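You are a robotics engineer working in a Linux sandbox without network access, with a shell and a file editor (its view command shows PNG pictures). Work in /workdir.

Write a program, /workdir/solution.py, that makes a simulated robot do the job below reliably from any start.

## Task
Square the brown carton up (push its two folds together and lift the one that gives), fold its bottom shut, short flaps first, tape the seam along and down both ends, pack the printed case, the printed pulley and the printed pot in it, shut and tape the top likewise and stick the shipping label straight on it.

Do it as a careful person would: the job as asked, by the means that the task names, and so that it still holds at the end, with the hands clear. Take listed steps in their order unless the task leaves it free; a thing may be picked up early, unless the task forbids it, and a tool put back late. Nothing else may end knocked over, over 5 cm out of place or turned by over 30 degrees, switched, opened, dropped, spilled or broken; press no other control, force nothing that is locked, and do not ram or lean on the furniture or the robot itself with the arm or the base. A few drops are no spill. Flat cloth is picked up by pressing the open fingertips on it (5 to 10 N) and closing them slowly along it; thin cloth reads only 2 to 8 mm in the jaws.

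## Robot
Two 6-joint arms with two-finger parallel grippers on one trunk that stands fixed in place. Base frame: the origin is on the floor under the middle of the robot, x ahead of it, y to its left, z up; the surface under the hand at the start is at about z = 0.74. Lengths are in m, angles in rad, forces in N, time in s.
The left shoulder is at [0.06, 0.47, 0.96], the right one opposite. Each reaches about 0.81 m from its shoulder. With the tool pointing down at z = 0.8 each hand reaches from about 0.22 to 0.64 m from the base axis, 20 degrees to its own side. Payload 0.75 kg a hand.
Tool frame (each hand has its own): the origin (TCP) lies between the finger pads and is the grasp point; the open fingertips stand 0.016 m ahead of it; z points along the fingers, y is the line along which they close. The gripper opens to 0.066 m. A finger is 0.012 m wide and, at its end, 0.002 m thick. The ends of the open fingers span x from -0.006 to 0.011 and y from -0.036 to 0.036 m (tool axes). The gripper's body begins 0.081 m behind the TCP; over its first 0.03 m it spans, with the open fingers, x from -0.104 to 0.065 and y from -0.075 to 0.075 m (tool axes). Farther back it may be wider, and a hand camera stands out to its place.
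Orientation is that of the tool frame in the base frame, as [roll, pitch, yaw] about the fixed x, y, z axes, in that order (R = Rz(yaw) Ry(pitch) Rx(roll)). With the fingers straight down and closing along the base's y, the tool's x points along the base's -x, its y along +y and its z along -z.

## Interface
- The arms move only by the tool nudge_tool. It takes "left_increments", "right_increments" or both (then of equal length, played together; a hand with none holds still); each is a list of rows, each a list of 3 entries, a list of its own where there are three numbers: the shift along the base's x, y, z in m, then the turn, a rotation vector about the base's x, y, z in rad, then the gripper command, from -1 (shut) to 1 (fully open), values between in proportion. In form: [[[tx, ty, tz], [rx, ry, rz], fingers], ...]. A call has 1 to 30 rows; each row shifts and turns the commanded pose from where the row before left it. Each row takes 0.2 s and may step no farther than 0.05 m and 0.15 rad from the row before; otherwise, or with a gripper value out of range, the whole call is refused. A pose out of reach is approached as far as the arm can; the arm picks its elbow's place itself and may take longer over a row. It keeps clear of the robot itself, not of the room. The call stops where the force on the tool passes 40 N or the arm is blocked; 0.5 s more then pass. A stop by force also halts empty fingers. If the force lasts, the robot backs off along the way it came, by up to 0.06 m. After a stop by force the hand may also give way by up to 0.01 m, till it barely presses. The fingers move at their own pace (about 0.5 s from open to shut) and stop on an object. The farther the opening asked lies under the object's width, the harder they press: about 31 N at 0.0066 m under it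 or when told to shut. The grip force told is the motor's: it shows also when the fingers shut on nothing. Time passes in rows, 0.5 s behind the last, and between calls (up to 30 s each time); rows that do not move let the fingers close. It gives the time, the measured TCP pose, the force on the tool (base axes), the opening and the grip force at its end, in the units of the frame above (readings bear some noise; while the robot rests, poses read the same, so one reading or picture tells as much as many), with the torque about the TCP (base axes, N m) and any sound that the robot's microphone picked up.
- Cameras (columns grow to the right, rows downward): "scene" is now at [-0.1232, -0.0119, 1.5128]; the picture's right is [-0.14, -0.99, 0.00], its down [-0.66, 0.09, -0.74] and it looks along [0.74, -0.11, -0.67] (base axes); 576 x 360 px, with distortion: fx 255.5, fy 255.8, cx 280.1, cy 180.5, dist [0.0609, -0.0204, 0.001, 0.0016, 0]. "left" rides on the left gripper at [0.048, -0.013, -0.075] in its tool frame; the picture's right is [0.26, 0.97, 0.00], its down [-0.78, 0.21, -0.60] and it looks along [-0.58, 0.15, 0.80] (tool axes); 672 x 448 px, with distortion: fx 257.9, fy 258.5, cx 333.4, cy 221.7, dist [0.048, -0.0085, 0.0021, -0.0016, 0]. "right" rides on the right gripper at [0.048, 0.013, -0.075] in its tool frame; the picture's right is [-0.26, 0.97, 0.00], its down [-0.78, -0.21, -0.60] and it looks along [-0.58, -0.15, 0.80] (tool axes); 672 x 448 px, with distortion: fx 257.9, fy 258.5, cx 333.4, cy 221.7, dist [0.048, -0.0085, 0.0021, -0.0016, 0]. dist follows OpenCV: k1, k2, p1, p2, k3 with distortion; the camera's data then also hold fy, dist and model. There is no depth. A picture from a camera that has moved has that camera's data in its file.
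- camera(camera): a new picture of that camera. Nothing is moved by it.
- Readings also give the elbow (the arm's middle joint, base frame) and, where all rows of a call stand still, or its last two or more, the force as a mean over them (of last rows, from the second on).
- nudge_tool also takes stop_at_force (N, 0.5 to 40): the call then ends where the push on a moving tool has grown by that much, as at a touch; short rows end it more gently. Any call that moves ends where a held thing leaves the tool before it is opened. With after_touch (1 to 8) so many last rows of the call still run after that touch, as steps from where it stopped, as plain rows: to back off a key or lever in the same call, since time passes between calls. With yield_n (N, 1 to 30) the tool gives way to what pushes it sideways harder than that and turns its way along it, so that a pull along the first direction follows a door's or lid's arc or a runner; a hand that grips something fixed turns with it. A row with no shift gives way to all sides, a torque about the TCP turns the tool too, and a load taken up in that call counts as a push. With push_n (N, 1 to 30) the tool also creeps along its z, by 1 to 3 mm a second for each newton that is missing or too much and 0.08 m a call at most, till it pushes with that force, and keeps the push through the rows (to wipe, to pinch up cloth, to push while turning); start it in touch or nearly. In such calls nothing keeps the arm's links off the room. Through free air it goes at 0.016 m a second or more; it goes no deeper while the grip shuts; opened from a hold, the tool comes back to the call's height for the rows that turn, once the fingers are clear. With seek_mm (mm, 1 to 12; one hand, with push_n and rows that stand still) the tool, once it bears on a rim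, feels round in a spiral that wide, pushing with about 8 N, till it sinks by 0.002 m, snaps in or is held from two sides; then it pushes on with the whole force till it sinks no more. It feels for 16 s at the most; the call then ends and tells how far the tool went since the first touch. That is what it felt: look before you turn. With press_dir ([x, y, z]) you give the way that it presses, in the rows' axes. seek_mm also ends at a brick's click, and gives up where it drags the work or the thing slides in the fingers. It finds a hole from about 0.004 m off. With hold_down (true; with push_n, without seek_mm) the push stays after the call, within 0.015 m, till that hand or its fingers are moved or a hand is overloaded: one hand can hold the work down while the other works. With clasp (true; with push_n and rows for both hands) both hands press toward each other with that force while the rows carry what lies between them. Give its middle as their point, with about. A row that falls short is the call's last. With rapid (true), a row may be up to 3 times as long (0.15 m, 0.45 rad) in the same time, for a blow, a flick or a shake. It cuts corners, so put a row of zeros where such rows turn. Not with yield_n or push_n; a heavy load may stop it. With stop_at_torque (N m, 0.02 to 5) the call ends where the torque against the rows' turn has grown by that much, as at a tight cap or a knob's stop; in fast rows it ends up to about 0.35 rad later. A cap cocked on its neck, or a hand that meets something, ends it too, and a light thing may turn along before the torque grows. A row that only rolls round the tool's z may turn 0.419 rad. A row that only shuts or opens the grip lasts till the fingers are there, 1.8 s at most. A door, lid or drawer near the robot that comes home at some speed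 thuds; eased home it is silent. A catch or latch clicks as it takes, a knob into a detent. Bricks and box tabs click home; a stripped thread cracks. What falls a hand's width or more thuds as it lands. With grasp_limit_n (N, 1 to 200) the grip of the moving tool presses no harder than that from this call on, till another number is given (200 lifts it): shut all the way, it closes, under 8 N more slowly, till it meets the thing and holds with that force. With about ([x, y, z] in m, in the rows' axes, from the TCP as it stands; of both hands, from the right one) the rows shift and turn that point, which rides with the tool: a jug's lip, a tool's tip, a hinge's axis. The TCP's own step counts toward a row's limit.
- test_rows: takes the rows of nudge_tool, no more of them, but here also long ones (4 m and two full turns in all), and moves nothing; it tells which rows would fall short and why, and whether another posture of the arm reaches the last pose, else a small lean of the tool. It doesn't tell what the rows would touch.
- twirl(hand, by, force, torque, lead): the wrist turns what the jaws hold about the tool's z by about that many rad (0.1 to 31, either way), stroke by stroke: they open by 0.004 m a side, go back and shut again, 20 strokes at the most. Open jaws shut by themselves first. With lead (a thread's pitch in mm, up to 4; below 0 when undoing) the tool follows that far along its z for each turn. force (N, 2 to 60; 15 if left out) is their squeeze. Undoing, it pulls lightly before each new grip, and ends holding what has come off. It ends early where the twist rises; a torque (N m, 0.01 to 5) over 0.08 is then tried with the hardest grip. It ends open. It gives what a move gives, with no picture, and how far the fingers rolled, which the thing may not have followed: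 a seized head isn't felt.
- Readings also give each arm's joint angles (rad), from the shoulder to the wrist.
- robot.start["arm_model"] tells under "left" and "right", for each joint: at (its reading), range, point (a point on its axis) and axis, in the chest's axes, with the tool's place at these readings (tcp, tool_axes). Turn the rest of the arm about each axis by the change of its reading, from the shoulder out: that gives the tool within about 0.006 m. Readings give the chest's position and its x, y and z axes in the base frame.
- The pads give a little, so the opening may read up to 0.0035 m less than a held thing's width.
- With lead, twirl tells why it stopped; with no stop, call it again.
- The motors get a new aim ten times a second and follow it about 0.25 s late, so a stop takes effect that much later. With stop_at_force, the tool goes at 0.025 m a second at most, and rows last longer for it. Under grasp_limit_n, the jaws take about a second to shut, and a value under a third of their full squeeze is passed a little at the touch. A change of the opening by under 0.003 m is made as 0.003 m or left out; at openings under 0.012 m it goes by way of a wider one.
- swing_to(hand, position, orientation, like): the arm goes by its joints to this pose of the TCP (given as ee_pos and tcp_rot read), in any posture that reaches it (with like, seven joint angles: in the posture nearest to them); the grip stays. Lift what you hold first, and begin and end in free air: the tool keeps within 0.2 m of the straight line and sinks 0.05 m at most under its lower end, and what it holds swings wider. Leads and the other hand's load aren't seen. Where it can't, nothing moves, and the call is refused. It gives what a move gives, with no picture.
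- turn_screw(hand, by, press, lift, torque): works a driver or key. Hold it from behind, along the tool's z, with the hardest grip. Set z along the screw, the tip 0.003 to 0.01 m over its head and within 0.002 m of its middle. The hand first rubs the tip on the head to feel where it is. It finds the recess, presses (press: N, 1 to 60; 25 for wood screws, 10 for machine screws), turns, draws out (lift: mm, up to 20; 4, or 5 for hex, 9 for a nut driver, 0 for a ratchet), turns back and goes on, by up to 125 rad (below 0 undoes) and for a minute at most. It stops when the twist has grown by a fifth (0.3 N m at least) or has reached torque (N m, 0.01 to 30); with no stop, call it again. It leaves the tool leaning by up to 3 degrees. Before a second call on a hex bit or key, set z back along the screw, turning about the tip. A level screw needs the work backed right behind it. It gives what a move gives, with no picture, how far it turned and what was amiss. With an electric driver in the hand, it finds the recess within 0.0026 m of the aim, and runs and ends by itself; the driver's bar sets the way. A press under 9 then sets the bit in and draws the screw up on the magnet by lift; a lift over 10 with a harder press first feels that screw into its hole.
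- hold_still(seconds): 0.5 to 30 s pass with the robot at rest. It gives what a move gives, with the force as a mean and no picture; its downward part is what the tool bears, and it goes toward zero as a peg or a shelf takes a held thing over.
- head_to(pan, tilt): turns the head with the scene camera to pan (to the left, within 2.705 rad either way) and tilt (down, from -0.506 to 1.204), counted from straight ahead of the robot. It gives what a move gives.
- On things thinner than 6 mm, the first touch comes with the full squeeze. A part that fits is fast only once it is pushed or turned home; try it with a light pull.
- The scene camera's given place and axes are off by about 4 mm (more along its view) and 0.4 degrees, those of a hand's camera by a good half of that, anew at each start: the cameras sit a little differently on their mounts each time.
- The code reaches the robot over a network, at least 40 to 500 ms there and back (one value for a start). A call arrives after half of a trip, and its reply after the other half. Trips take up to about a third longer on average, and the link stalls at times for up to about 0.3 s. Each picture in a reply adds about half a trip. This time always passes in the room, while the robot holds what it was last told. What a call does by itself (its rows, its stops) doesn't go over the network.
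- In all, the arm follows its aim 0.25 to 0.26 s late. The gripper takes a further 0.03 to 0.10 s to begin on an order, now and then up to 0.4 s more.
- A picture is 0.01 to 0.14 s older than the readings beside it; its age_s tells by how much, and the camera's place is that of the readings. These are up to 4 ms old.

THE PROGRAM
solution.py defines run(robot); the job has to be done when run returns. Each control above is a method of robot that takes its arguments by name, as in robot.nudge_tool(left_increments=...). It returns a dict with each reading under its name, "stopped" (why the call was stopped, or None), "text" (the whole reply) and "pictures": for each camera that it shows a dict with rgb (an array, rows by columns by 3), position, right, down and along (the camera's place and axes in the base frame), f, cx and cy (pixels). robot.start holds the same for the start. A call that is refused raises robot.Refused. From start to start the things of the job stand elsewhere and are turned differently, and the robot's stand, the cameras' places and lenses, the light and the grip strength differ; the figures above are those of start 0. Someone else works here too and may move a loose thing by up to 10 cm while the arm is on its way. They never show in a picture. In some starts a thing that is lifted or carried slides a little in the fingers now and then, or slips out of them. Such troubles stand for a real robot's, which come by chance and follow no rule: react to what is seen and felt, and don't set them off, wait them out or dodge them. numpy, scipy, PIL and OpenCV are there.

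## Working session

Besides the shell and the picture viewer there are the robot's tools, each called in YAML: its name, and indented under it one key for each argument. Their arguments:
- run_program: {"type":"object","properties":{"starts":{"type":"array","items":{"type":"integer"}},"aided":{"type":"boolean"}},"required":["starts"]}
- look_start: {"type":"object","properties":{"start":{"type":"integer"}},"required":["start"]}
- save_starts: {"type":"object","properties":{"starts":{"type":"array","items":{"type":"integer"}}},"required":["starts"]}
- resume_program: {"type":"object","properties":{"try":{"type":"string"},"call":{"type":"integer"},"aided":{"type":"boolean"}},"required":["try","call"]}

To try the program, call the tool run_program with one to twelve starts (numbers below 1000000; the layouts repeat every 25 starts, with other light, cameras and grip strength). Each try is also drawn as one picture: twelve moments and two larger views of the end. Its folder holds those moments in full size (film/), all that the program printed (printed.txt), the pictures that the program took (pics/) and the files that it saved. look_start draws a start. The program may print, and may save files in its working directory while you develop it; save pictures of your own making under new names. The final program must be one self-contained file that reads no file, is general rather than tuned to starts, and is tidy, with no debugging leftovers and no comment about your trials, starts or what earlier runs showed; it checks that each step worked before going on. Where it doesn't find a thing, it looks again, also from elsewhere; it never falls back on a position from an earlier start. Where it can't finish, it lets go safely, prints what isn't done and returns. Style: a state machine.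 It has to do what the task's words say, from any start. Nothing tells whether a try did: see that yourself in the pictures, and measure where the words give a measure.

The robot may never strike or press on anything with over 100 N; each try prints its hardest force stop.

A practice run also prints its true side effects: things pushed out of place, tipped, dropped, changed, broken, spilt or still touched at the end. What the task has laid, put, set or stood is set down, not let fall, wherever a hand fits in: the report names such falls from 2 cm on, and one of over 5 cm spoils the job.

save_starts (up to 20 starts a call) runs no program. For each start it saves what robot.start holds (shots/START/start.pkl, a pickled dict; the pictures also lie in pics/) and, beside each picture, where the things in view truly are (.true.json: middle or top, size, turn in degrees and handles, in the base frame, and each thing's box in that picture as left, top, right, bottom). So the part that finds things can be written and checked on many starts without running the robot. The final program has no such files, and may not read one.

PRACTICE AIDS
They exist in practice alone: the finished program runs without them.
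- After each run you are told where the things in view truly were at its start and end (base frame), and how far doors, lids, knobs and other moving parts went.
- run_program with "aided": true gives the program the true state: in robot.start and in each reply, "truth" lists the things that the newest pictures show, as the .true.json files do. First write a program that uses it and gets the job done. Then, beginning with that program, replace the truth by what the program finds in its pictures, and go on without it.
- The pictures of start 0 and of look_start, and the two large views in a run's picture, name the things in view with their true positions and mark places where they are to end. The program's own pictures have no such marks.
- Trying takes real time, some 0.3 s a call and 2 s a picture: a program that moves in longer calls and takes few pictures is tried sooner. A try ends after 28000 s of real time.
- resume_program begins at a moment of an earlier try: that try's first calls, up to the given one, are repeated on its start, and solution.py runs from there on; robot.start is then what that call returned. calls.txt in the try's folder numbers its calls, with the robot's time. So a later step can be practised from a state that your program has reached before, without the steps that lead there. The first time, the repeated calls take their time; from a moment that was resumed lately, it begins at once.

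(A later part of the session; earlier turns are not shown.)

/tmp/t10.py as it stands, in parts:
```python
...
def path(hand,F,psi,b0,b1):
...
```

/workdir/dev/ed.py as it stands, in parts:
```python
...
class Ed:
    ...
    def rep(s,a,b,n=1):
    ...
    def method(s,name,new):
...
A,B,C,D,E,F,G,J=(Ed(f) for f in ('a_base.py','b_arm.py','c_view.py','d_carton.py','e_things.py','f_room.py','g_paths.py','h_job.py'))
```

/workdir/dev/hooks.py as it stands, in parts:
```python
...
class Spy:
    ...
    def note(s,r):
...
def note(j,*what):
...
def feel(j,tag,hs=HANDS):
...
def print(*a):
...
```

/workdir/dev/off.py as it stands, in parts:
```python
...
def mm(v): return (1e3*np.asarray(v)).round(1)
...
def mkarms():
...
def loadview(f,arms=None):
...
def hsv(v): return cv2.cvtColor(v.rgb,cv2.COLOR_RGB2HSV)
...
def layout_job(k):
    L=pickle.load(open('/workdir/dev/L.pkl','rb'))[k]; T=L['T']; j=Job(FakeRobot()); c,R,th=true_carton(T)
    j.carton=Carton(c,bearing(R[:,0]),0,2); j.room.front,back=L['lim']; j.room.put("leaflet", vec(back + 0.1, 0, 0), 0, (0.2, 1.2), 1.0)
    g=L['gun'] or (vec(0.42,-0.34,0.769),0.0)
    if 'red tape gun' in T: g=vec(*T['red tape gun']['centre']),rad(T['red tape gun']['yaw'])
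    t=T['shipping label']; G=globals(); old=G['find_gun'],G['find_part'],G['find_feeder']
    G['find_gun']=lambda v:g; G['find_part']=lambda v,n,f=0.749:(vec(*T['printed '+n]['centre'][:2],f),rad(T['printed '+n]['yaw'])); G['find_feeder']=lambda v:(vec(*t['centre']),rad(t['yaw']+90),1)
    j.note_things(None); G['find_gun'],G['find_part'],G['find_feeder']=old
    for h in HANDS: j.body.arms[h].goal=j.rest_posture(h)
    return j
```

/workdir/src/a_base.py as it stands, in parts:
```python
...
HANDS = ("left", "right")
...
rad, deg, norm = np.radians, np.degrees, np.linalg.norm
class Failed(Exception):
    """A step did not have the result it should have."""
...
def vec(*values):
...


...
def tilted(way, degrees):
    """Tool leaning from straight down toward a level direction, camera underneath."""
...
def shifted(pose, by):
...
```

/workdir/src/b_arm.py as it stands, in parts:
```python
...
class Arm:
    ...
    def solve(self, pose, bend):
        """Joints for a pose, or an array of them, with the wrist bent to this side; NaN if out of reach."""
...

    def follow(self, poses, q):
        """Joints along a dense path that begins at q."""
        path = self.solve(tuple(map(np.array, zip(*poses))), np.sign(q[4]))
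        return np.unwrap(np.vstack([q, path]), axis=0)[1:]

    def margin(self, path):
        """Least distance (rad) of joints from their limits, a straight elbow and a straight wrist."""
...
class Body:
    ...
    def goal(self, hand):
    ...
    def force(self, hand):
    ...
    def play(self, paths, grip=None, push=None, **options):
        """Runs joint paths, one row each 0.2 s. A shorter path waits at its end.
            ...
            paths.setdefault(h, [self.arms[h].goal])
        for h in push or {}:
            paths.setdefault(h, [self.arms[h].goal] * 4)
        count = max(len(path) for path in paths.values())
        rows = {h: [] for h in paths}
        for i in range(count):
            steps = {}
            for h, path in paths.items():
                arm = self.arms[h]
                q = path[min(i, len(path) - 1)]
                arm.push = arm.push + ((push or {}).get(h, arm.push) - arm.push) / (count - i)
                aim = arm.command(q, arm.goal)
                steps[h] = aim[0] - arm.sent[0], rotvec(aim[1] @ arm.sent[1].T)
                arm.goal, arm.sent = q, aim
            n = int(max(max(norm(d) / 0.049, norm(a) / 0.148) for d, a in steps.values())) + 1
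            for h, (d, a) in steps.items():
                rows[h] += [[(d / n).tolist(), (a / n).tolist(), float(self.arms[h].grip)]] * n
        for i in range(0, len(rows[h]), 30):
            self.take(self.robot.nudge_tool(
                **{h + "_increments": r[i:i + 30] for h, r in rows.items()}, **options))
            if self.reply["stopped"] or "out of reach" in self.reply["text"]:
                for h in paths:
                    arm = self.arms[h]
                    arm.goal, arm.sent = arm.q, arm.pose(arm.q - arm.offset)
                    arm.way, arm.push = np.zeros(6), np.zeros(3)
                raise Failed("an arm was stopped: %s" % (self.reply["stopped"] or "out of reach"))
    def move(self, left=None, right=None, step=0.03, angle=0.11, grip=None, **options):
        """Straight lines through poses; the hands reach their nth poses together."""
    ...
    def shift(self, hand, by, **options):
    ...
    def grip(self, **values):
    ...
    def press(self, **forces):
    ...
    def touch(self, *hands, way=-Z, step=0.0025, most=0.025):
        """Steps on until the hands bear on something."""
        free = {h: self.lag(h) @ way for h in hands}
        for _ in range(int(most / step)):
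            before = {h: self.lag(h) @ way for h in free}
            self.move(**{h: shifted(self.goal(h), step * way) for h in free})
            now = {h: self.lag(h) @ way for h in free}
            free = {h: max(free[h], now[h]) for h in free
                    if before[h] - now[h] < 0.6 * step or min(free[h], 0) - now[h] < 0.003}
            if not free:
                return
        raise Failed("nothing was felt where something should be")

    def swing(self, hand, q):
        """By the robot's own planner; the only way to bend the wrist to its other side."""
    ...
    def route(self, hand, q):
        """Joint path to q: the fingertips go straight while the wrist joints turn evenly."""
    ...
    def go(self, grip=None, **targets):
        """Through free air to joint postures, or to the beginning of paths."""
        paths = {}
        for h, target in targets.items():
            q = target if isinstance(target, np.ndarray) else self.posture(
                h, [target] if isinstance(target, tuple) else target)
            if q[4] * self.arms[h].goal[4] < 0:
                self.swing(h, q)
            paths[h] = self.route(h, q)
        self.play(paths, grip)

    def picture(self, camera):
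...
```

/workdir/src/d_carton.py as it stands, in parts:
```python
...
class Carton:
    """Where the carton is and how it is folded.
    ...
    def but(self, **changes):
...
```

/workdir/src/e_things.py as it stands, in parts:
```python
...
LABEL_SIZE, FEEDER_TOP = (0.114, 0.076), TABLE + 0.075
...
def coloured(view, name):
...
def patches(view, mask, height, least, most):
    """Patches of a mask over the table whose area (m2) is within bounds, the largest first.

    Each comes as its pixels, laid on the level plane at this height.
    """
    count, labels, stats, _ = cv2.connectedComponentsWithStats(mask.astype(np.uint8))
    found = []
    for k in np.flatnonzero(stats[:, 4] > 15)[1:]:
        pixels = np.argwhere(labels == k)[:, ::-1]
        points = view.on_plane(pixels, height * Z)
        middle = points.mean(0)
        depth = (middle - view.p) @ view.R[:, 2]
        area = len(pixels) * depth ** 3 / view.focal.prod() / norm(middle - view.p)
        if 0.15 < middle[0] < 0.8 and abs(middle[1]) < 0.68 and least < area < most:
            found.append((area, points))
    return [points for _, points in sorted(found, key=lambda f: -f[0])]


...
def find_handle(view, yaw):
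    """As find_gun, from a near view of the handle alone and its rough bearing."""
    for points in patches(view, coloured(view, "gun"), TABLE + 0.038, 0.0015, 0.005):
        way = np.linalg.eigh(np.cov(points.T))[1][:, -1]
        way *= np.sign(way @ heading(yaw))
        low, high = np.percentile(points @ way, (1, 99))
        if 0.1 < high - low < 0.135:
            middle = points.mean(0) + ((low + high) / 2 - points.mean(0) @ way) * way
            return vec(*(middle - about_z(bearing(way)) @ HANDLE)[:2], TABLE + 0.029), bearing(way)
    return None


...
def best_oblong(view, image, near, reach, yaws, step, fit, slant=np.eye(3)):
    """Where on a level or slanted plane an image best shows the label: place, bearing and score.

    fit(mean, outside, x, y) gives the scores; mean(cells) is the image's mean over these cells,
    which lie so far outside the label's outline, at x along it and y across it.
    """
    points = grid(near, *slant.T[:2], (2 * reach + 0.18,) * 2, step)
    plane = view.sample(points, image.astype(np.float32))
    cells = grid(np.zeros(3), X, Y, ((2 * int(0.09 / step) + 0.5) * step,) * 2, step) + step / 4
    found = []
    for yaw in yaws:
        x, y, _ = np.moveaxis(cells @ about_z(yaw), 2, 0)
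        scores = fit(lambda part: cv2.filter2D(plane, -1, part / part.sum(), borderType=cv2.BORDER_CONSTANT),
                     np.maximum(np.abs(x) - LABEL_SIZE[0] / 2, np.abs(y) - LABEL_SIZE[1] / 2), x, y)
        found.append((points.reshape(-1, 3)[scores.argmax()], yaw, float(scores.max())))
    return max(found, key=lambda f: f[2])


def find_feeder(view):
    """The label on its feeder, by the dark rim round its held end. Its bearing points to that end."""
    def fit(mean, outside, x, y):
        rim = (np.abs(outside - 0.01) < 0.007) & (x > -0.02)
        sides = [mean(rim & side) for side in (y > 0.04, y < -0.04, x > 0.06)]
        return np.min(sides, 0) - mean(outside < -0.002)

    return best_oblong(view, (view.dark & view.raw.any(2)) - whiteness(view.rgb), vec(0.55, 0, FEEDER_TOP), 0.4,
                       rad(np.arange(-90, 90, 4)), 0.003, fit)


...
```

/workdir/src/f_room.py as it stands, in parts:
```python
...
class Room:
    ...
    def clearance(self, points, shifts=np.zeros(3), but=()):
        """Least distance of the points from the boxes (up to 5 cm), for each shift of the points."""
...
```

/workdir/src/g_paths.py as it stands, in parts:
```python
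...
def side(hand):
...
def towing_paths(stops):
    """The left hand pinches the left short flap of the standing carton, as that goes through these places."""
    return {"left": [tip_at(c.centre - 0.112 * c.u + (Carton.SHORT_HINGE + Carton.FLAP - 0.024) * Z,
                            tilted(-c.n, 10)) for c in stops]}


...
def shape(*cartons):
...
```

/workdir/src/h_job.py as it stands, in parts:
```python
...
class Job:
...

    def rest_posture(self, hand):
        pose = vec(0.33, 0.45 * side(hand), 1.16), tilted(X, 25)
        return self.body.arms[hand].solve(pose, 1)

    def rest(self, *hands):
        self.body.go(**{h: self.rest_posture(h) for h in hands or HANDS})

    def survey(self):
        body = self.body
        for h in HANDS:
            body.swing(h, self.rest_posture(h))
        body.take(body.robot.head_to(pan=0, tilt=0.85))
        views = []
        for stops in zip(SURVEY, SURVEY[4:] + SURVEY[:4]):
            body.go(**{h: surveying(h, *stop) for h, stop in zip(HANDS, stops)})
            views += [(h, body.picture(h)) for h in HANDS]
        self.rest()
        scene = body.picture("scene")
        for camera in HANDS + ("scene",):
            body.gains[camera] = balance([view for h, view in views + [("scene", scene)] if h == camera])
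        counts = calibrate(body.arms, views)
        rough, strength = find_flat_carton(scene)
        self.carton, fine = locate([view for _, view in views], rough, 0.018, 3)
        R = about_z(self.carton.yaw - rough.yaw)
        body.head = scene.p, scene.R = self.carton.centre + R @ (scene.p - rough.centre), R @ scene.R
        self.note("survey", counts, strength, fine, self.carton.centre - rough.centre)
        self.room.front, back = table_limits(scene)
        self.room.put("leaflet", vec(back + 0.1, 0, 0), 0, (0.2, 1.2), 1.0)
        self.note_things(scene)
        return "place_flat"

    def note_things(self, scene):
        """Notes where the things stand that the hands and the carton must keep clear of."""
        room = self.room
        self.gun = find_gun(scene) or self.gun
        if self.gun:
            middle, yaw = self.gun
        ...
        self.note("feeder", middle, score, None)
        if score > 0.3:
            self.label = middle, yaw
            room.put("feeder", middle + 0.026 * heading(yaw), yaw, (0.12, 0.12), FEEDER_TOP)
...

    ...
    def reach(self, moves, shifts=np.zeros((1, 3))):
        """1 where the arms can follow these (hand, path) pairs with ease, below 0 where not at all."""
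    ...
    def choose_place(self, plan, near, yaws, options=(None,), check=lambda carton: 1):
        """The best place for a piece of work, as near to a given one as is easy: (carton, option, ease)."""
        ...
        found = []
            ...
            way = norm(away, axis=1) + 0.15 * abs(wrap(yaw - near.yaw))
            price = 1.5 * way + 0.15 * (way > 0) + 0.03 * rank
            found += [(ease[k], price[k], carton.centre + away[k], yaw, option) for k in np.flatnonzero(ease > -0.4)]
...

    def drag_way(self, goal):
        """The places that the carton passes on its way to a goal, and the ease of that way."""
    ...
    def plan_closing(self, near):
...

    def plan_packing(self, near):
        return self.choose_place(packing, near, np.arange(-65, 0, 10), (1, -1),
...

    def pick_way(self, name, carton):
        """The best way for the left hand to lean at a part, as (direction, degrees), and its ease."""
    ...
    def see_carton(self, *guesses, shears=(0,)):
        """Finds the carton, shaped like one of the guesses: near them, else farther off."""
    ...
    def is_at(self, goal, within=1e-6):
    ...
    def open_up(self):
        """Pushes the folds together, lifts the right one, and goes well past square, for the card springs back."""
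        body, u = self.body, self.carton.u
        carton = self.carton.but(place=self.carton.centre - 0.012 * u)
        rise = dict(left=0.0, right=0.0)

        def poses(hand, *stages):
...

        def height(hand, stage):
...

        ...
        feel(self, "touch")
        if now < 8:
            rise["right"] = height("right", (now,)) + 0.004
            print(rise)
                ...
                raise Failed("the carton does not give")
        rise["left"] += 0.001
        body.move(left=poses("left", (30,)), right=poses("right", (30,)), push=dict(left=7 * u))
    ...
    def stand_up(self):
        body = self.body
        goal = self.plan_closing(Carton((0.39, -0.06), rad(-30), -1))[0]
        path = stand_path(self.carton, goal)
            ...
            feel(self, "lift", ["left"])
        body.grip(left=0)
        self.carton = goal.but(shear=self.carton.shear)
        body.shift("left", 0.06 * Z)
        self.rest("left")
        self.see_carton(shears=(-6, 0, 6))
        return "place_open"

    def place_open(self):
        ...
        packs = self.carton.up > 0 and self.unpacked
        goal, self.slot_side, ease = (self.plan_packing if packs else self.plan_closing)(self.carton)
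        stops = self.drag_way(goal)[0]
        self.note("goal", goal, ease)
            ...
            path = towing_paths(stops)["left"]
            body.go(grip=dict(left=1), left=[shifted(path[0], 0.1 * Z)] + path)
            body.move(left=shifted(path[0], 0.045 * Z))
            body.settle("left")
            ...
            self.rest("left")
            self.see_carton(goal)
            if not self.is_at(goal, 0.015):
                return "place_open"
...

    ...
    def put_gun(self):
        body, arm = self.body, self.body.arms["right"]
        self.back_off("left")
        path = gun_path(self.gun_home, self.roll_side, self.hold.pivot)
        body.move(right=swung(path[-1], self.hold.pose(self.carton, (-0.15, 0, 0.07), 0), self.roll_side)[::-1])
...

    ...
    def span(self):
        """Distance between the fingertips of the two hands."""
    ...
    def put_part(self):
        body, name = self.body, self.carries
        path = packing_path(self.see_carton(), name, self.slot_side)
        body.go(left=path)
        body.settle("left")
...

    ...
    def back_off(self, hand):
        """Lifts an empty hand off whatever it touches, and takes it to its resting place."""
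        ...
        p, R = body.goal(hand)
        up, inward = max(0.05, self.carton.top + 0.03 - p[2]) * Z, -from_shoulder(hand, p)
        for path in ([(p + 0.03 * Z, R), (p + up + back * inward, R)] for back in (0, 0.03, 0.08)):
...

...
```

View /tmp/a.png

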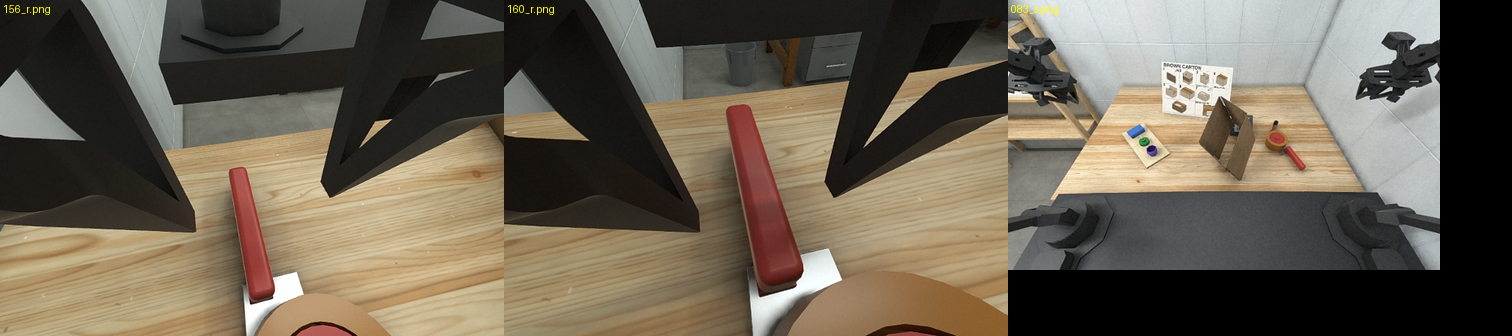

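```bash
cd /workdir; cat > /tmp/t.py <<'EOF'
exec(open('/workdir/dev/off.py').read())
h,v=loadview('runs/104_start0/160_r.pkl')
for y in (100,130,160,190,220,250,280): print(y,[tuple(v.hsv[y,x]) for x in (280,305,320,335,350)].__repr__().replace('np.uint8',''))
print(find_handle(v,0)); m=coloured(v,'gun'); print([len(p) for p in patches(v,m,0.778,0,1)])
for p in patches(v,m,0.778,0.001,1):
    way=np.linalg.eigh(np.cov(p.T))[1][:,-1]; print(np.ptp(np.percentile(p@way,(1,99))),p.mean(0))
for k in (5,18,19,10,15,4):
    j=layout_job(k); c,o,e=j.plan_closing(Carton((0.39,-0.06),rad(-30),-1)); print(k,mm(c.centre),deg(c.yaw),e,j.room.clearance(shape(c)),j.room.front,j.label)
EOF
OMP_NUM_THREADS=1 python3 /tmp/t.py; grep -m2 feeder runs/104_start5/log.txt
```

```text
100 [((1), (156), (134)), ((0), (141), (134)), ((2), (167), (124)), ((4), (163), (100)), ((17), (89), (72))]
130 [((16), (77), (142)), ((1), (151), (118)), ((1), (149), (123)), ((2), (172), (107)), ((14), (93), (71))]
160 [((16), (75), (163)), ((1), (136), (126)), ((1), (132), (124)), ((1), (157), (112)), ((9), (91), (146))]
190 [((16), (86), (160)), ((5), (148), (143)), ((1), (128), (152)), ((1), (132), (154)), ((2), (164), (112))]
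220 [((16), (89), (177)), ((15), (86), (166)), ((2), (140), (153)), ((1), (120), (155)), ((2), (166), (132))]
250 [((17), (75), (193)), ((18), (72), (180)), ((17), (64), (180)), ((1), (134), (165)), ((1), (140), (158))]
280 [((17), (79), (200)), ((17), (75), (194)), ((17), (71), (187)), ((7), (126), (160)), ((1), (151), (160))]
None
[10363, 315, 65]
0.13623729690085806 [ 0.4  -0.52  0.78]
5 [390. -60. 866.] -25.0 1.0 0.017525254662901925 0.2220000000000001 (array([ 0.56, -0.13,  0.81]), np.float64(-0.12217304763960307))
18 [390. -60. 866.] -25.0 1.0 0.05 0.2380000000000001 (array([ 0.62, -0.19,  0.81]), np.float64(-0.24434609527920614))
19 [380. -50. 866.] -29.999999999999996 1.0 0.04077897464650228 0.2380000000000001 (array([ 0.67, -0.18,  0.81]), np.float64(-0.3141592653589793))
10 [400. -60. 866.] -25.0 0.9455108974732396 0.05 0.29400000000000015 (array([ 0.66, -0.23,  0.81]), np.float64(-0.4363323129985824))
15 [420. -70. 866.] -25.0 0.4121775641399039 0.05 0.3300000000000002 (array([ 0.7 , -0.21,  0.81]), np.float64(0.0))
4 [380. -90. 866.] -29.999999999999996 0.669680510816314 0.05 0.2460000000000001 (array([ 0.61, -0.29,  0.81]), np.float64(-0.06981317007977318))
#29 feeder [ 558 -139  815] 1.38 None 
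#91 feeder [984  11 815] 0.69 None 
```

```bash
cd /workdir; python3 - <<'EOF'
exec(open('/workdir/dev/ed.py').read())
E.rep('0.1 < high - low < 0.135','0.1 < high - low < 0.15')
E.rep('(2 * reach + 0.18,) * 2, step)','np.broadcast_to(2 * np.array(reach) + 0.18, 2), step)')
E.rep('''vec(0.55, 0, FEEDER_TOP), 0.4,
                       rad(''','''vec(0.55, 0, FEEDER_TOP),
                       (0.2, 0.45), rad(''')
J.rep('if score > 0.3:\n            self.label','if score > 0.75:\n            self.label')
B.rep('''if before[h] - now[h] < 0.6 * step or min(free[h], 0) - now[h] < 0.003}''','''if (before[h] - now[h] < 0.6 * step or min(free[h], 0) - now[h] < 0.003)
                    and -self.force(h) @ way < 17}''')
B.rep('''            if q[4] * self.arms[h].goal[4] < 0:
                self.swing(h, q)
            paths[h] = self.route(h, q)
        self.play(paths, grip)
''','''            arm = self.arms[h]
            if q[4] * arm.goal[4] < 0:
                self.play({h: self.route(h, arm.resting(arm.goal[4]))})
                self.swing(h, arm.resting(q[4]))
            paths[h] = self.route(h, q)
        self.play(paths, grip)

    def rest(self, *hands):
        self.go(**{h: self.arms[h].resting() for h in hands or HANDS})
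''')
B.rep('''    def follow(self''','''    def resting(self, bend=1):
        """Joints that hold the hand high up and out of the head's view."""
        q = self.solve((vec(0.33, 0.45 * np.sign(self.shoulder[1]), 1.16), tilted(X, 25)), 1)
        return q if bend > 0 else np.r_[q[:2] + (-0.15, 0.75), q[2] - 0.1, 0, -0.3, q[5]]

    def follow(self''')
J.rep('''    def rest_posture(self, hand):
        pose = vec(0.33, 0.45 * side(hand), 1.16), tilted(X, 25)
        return self.body.arms[hand].solve(pose, 1)

    def rest(self, *hands):
        self.body.go(**{h: self.rest_posture(h) for h in hands or HANDS})

''','')
J.s=J.s.replace('self.rest(','body.rest('); J.rep('self.rest_posture(h)','body.arms[h].resting()')
J.rep('''        goal, self.slot_side, ease = (self.plan_packing if packs else self.plan_closing)(self.carton)
''','''        goal, option, ease = (self.plan_packing if packs else self.plan_closing)(
            self.carton, lambda carton: self.drag_way(carton)[1] + 0.5)
        self.slot_side = option or self.slot_side
''')
J.method('plan_closing','''    def plan_closing(self, near, check):
        return self.choose_place(closing, near, np.arange(-45, -9, 5), check=check)
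''')
J.method('plan_packing','''    def plan_packing(self, near, check=lambda carton: 1):
        return self.choose_place(packing, near, np.arange(-65, 0, 10), (1, -1), lambda carton: min(
            check(carton), *(self.pick_way(name, carton)[1] + 0.5 for name in self.unpacked)))
''')
J.rep('''goal = self.plan_closing(Carton((0.39, -0.06), rad(-30), -1))[0]''','''goal = self.plan_closing(Carton((0.39, -0.06), rad(-30), -1, self.carton.shear),
                                 lambda carton: self.room.clearance(shape(carton)) / 0.015 - 1)[0]
        self.note("goal", goal)''')
J.rep('self.carton = goal.but(shear=self.carton.shear)','self.carton = goal')
J.rep('price = 1.5 * way + 0.15 * (way > 0) + 0.03 * rank','price = 1.5 * way + (0.1 + 0.25 * (near is self.carton)) * (way > 0) + 0.03 * rank')
J.rep('''            body.go(grip=dict(left=1), left=[shifted(path[0], 0.1 * Z)] + path)
''','''            body.go(grip=dict(left=1), left=[shifted(path[0], 0.075 * Z + 0.03 * self.carton.n)] + path)
''')
J.rep('''            body.grip(left=0)
            body.shift("left", 0.08 * Z)
            body.rest("left")
''','''            body.grip(left=0)
            self.carton = goal
            self.back_off("left")
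''')
J.rep('''        body.shift("left", 0.06 * Z)
        body.rest("left")
''','''        self.back_off("left")
''')
J.rep('''            self.see_carton(goal)
            if not self.is_at(goal, 0.015):''','''            self.see_carton()
            if not self.is_at(goal, 0.015):''')
G.rep('''(Carton.SHORT_HINGE + Carton.FLAP - 0.024) * Z,
                            tilted(-c.n, 10))''','''(Carton.SHORT_HINGE + Carton.FLAP - 0.022) * Z,
                            tilted(-c.n, 10 if c.up > 0 else 24))''')
a=J.s.index('        if now < 8:\n'); b=J.s.index('        rise["left"] += 0.001')
J.s=J.s[:a]+'''        rise["right"] = height("right", (now,)) + 0.004 if now < 8 else 0
        change = 0.0
        for attempt in range(8):
            for gap in (0.03, 0.022, 0.014, 0.008)[attempt > 0:]:
                body.move(right=poses("right", (now, gap)), step=0.005)
                feel(self, gap, ["right"])
                arm.trim = arm.trim + 0.5 * (arm.goal - arm.q) * (gap > 0.01)
            body.move(right=poses("right", (now, -0.002)), step=0.008)
            feel(self, "in")
            if now > 15:
                break
            body.press(left=5 * u - 2 * Z, right=-11 * u)
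            flat = self.span()
            feel(self, "press")
            body.move(right=poses("right", (10,), (20,)) + [shifted(poses("right", (30,))[0], -self.slide / 6 * u)],
                      step=0.008, push=dict(right=-9 * u))
            given = flat - self.span()
            feel(self, "given %.4f" % given)
            if 0.006 < given < 0.024:
                break
            # pushed too low, the carton rises flat; too high, the fingers slip over its fold
            body.move(right=poses("right", (7, 0, 0.003)), step=0.012)
            body.move(right=poses("right", (now, 0.025, 0.012)), step=0.012, push=dict(right=0 * u))
            need = 1 if given < 0.006 else -1
            change = need * (0.001 if need * change < 0 else 0.002)
            rise["right"] += change
        else:
            raise Failed("the carton does not give")
'''+J.s[b:]
J.rep('''        body, u = self.body, self.carton.u
''','''        body, arm, u = self.body, self.body.arms["right"], self.carton.u
''')
J.rep('''up, inward = max(0.05, self.carton.top + 0.03 - p[2]) * Z''','''up, inward = max(0.05, self.carton.top + 0.04 - p[2]) * Z''')
EOF
sed -i 's/j.rest_posture(h)/j.body.arms[h].resting()/' dev/off.py
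cat > /tmp/t.py <<'EOF'
exec(open('/workdir/dev/off.py').read())
A=mkarms()
for h in HANDS:
  for b in (1,-1):
    q=A[h].resting(b); p,R=A[h].pose(q); print(h,b,q,p,R[:,2],A[h].margin(q[None]))
for k in (1,2,4,5,15,18,19,10):
    j=layout_job(k); t=time.time()
    c,o,e=j.plan_closing(Carton((0.39,-0.06),rad(-30),-1,78),lambda c:j.room.clearance(shape(c))/0.015-1); j.carton=c
    g,o,e2=j.plan_closing(j.carton,lambda c:j.drag_way(c)[1]+0.5)
    P=towing_paths([c])['left']
    print(k,mm(c.centre),deg(c.yaw).round(),round(e,2),j.room.clearance(shape(c)),'->',mm(g.centre),deg(g.yaw).round(),round(e2,2),j.reach([('left',[shifted(P[0],0.075*Z+0.03*c.n)]+P)]),time.time()-t)
EOF
OMP_NUM_THREADS=1 python3 /tmp/t.py
```

```text
left 1 [-0.11 -0.53  1.79  0.05  1.45 -0.1 ] [0.33 0.45 1.16] [ 0.42 -0.   -0.91] 0.75210816063045
left -1 [-0.26  0.22  1.69  0.   -0.3  -0.1 ] [0.65 0.32 1.13] [ 0.97 -0.25 -0.04] 0.19999999999999998
right 1 [ 0.11 -0.53  1.79 -0.05  1.45  0.1 ] [ 0.33 -0.45  1.16] [ 0.42 -0.   -0.91] 0.7521462890315607
right -1 [-0.04  0.22  1.69  0.   -0.3   0.1 ] [ 0.67 -0.5   1.13] [ 1.   -0.04 -0.04] 0.19999999999999998
1 [400. -30. 866.] -30.0 0.87 0.05 -> [400. -30. 866.] -30.0 0.87 [1.] 0.6534006595611572
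2 [410. -70. 866.] -25.0 0.85 0.05 -> [410. -70. 866.] -25.0 0.85 [1.] 0.6453557014465332
4 [380. -90. 866.] -30.0 0.67 0.05 -> [380. -90. 866.] -30.0 0.67 [1.] 0.6403698921203613
5 [380. -30. 866.] -30.0 1.0 0.0303974761013395 -> [380. -30. 866.] -30.0 1.0 [1.] 0.6169126033782959
15 [420. -70. 866.] -25.0 0.41 0.05 -> [420. -70. 866.] -25.0 0.41 [1.] 0.5514447689056396
18 [390. -60. 866.] -25.0 1.0 0.05 -> [390. -60. 866.] -25.0 1.0 [1.] 0.6078033447265625
19 [380. -50. 866.] -30.0 1.0 0.049012341548372945 -> [380. -50. 866.] -30.0 1.0 [1.] 0.6152944564819336
10 [400. -60. 866.] -25.0 0.95 0.05 -> [400. -60. 866.] -25.0 0.95 [1.] 0.5735044479370117
```

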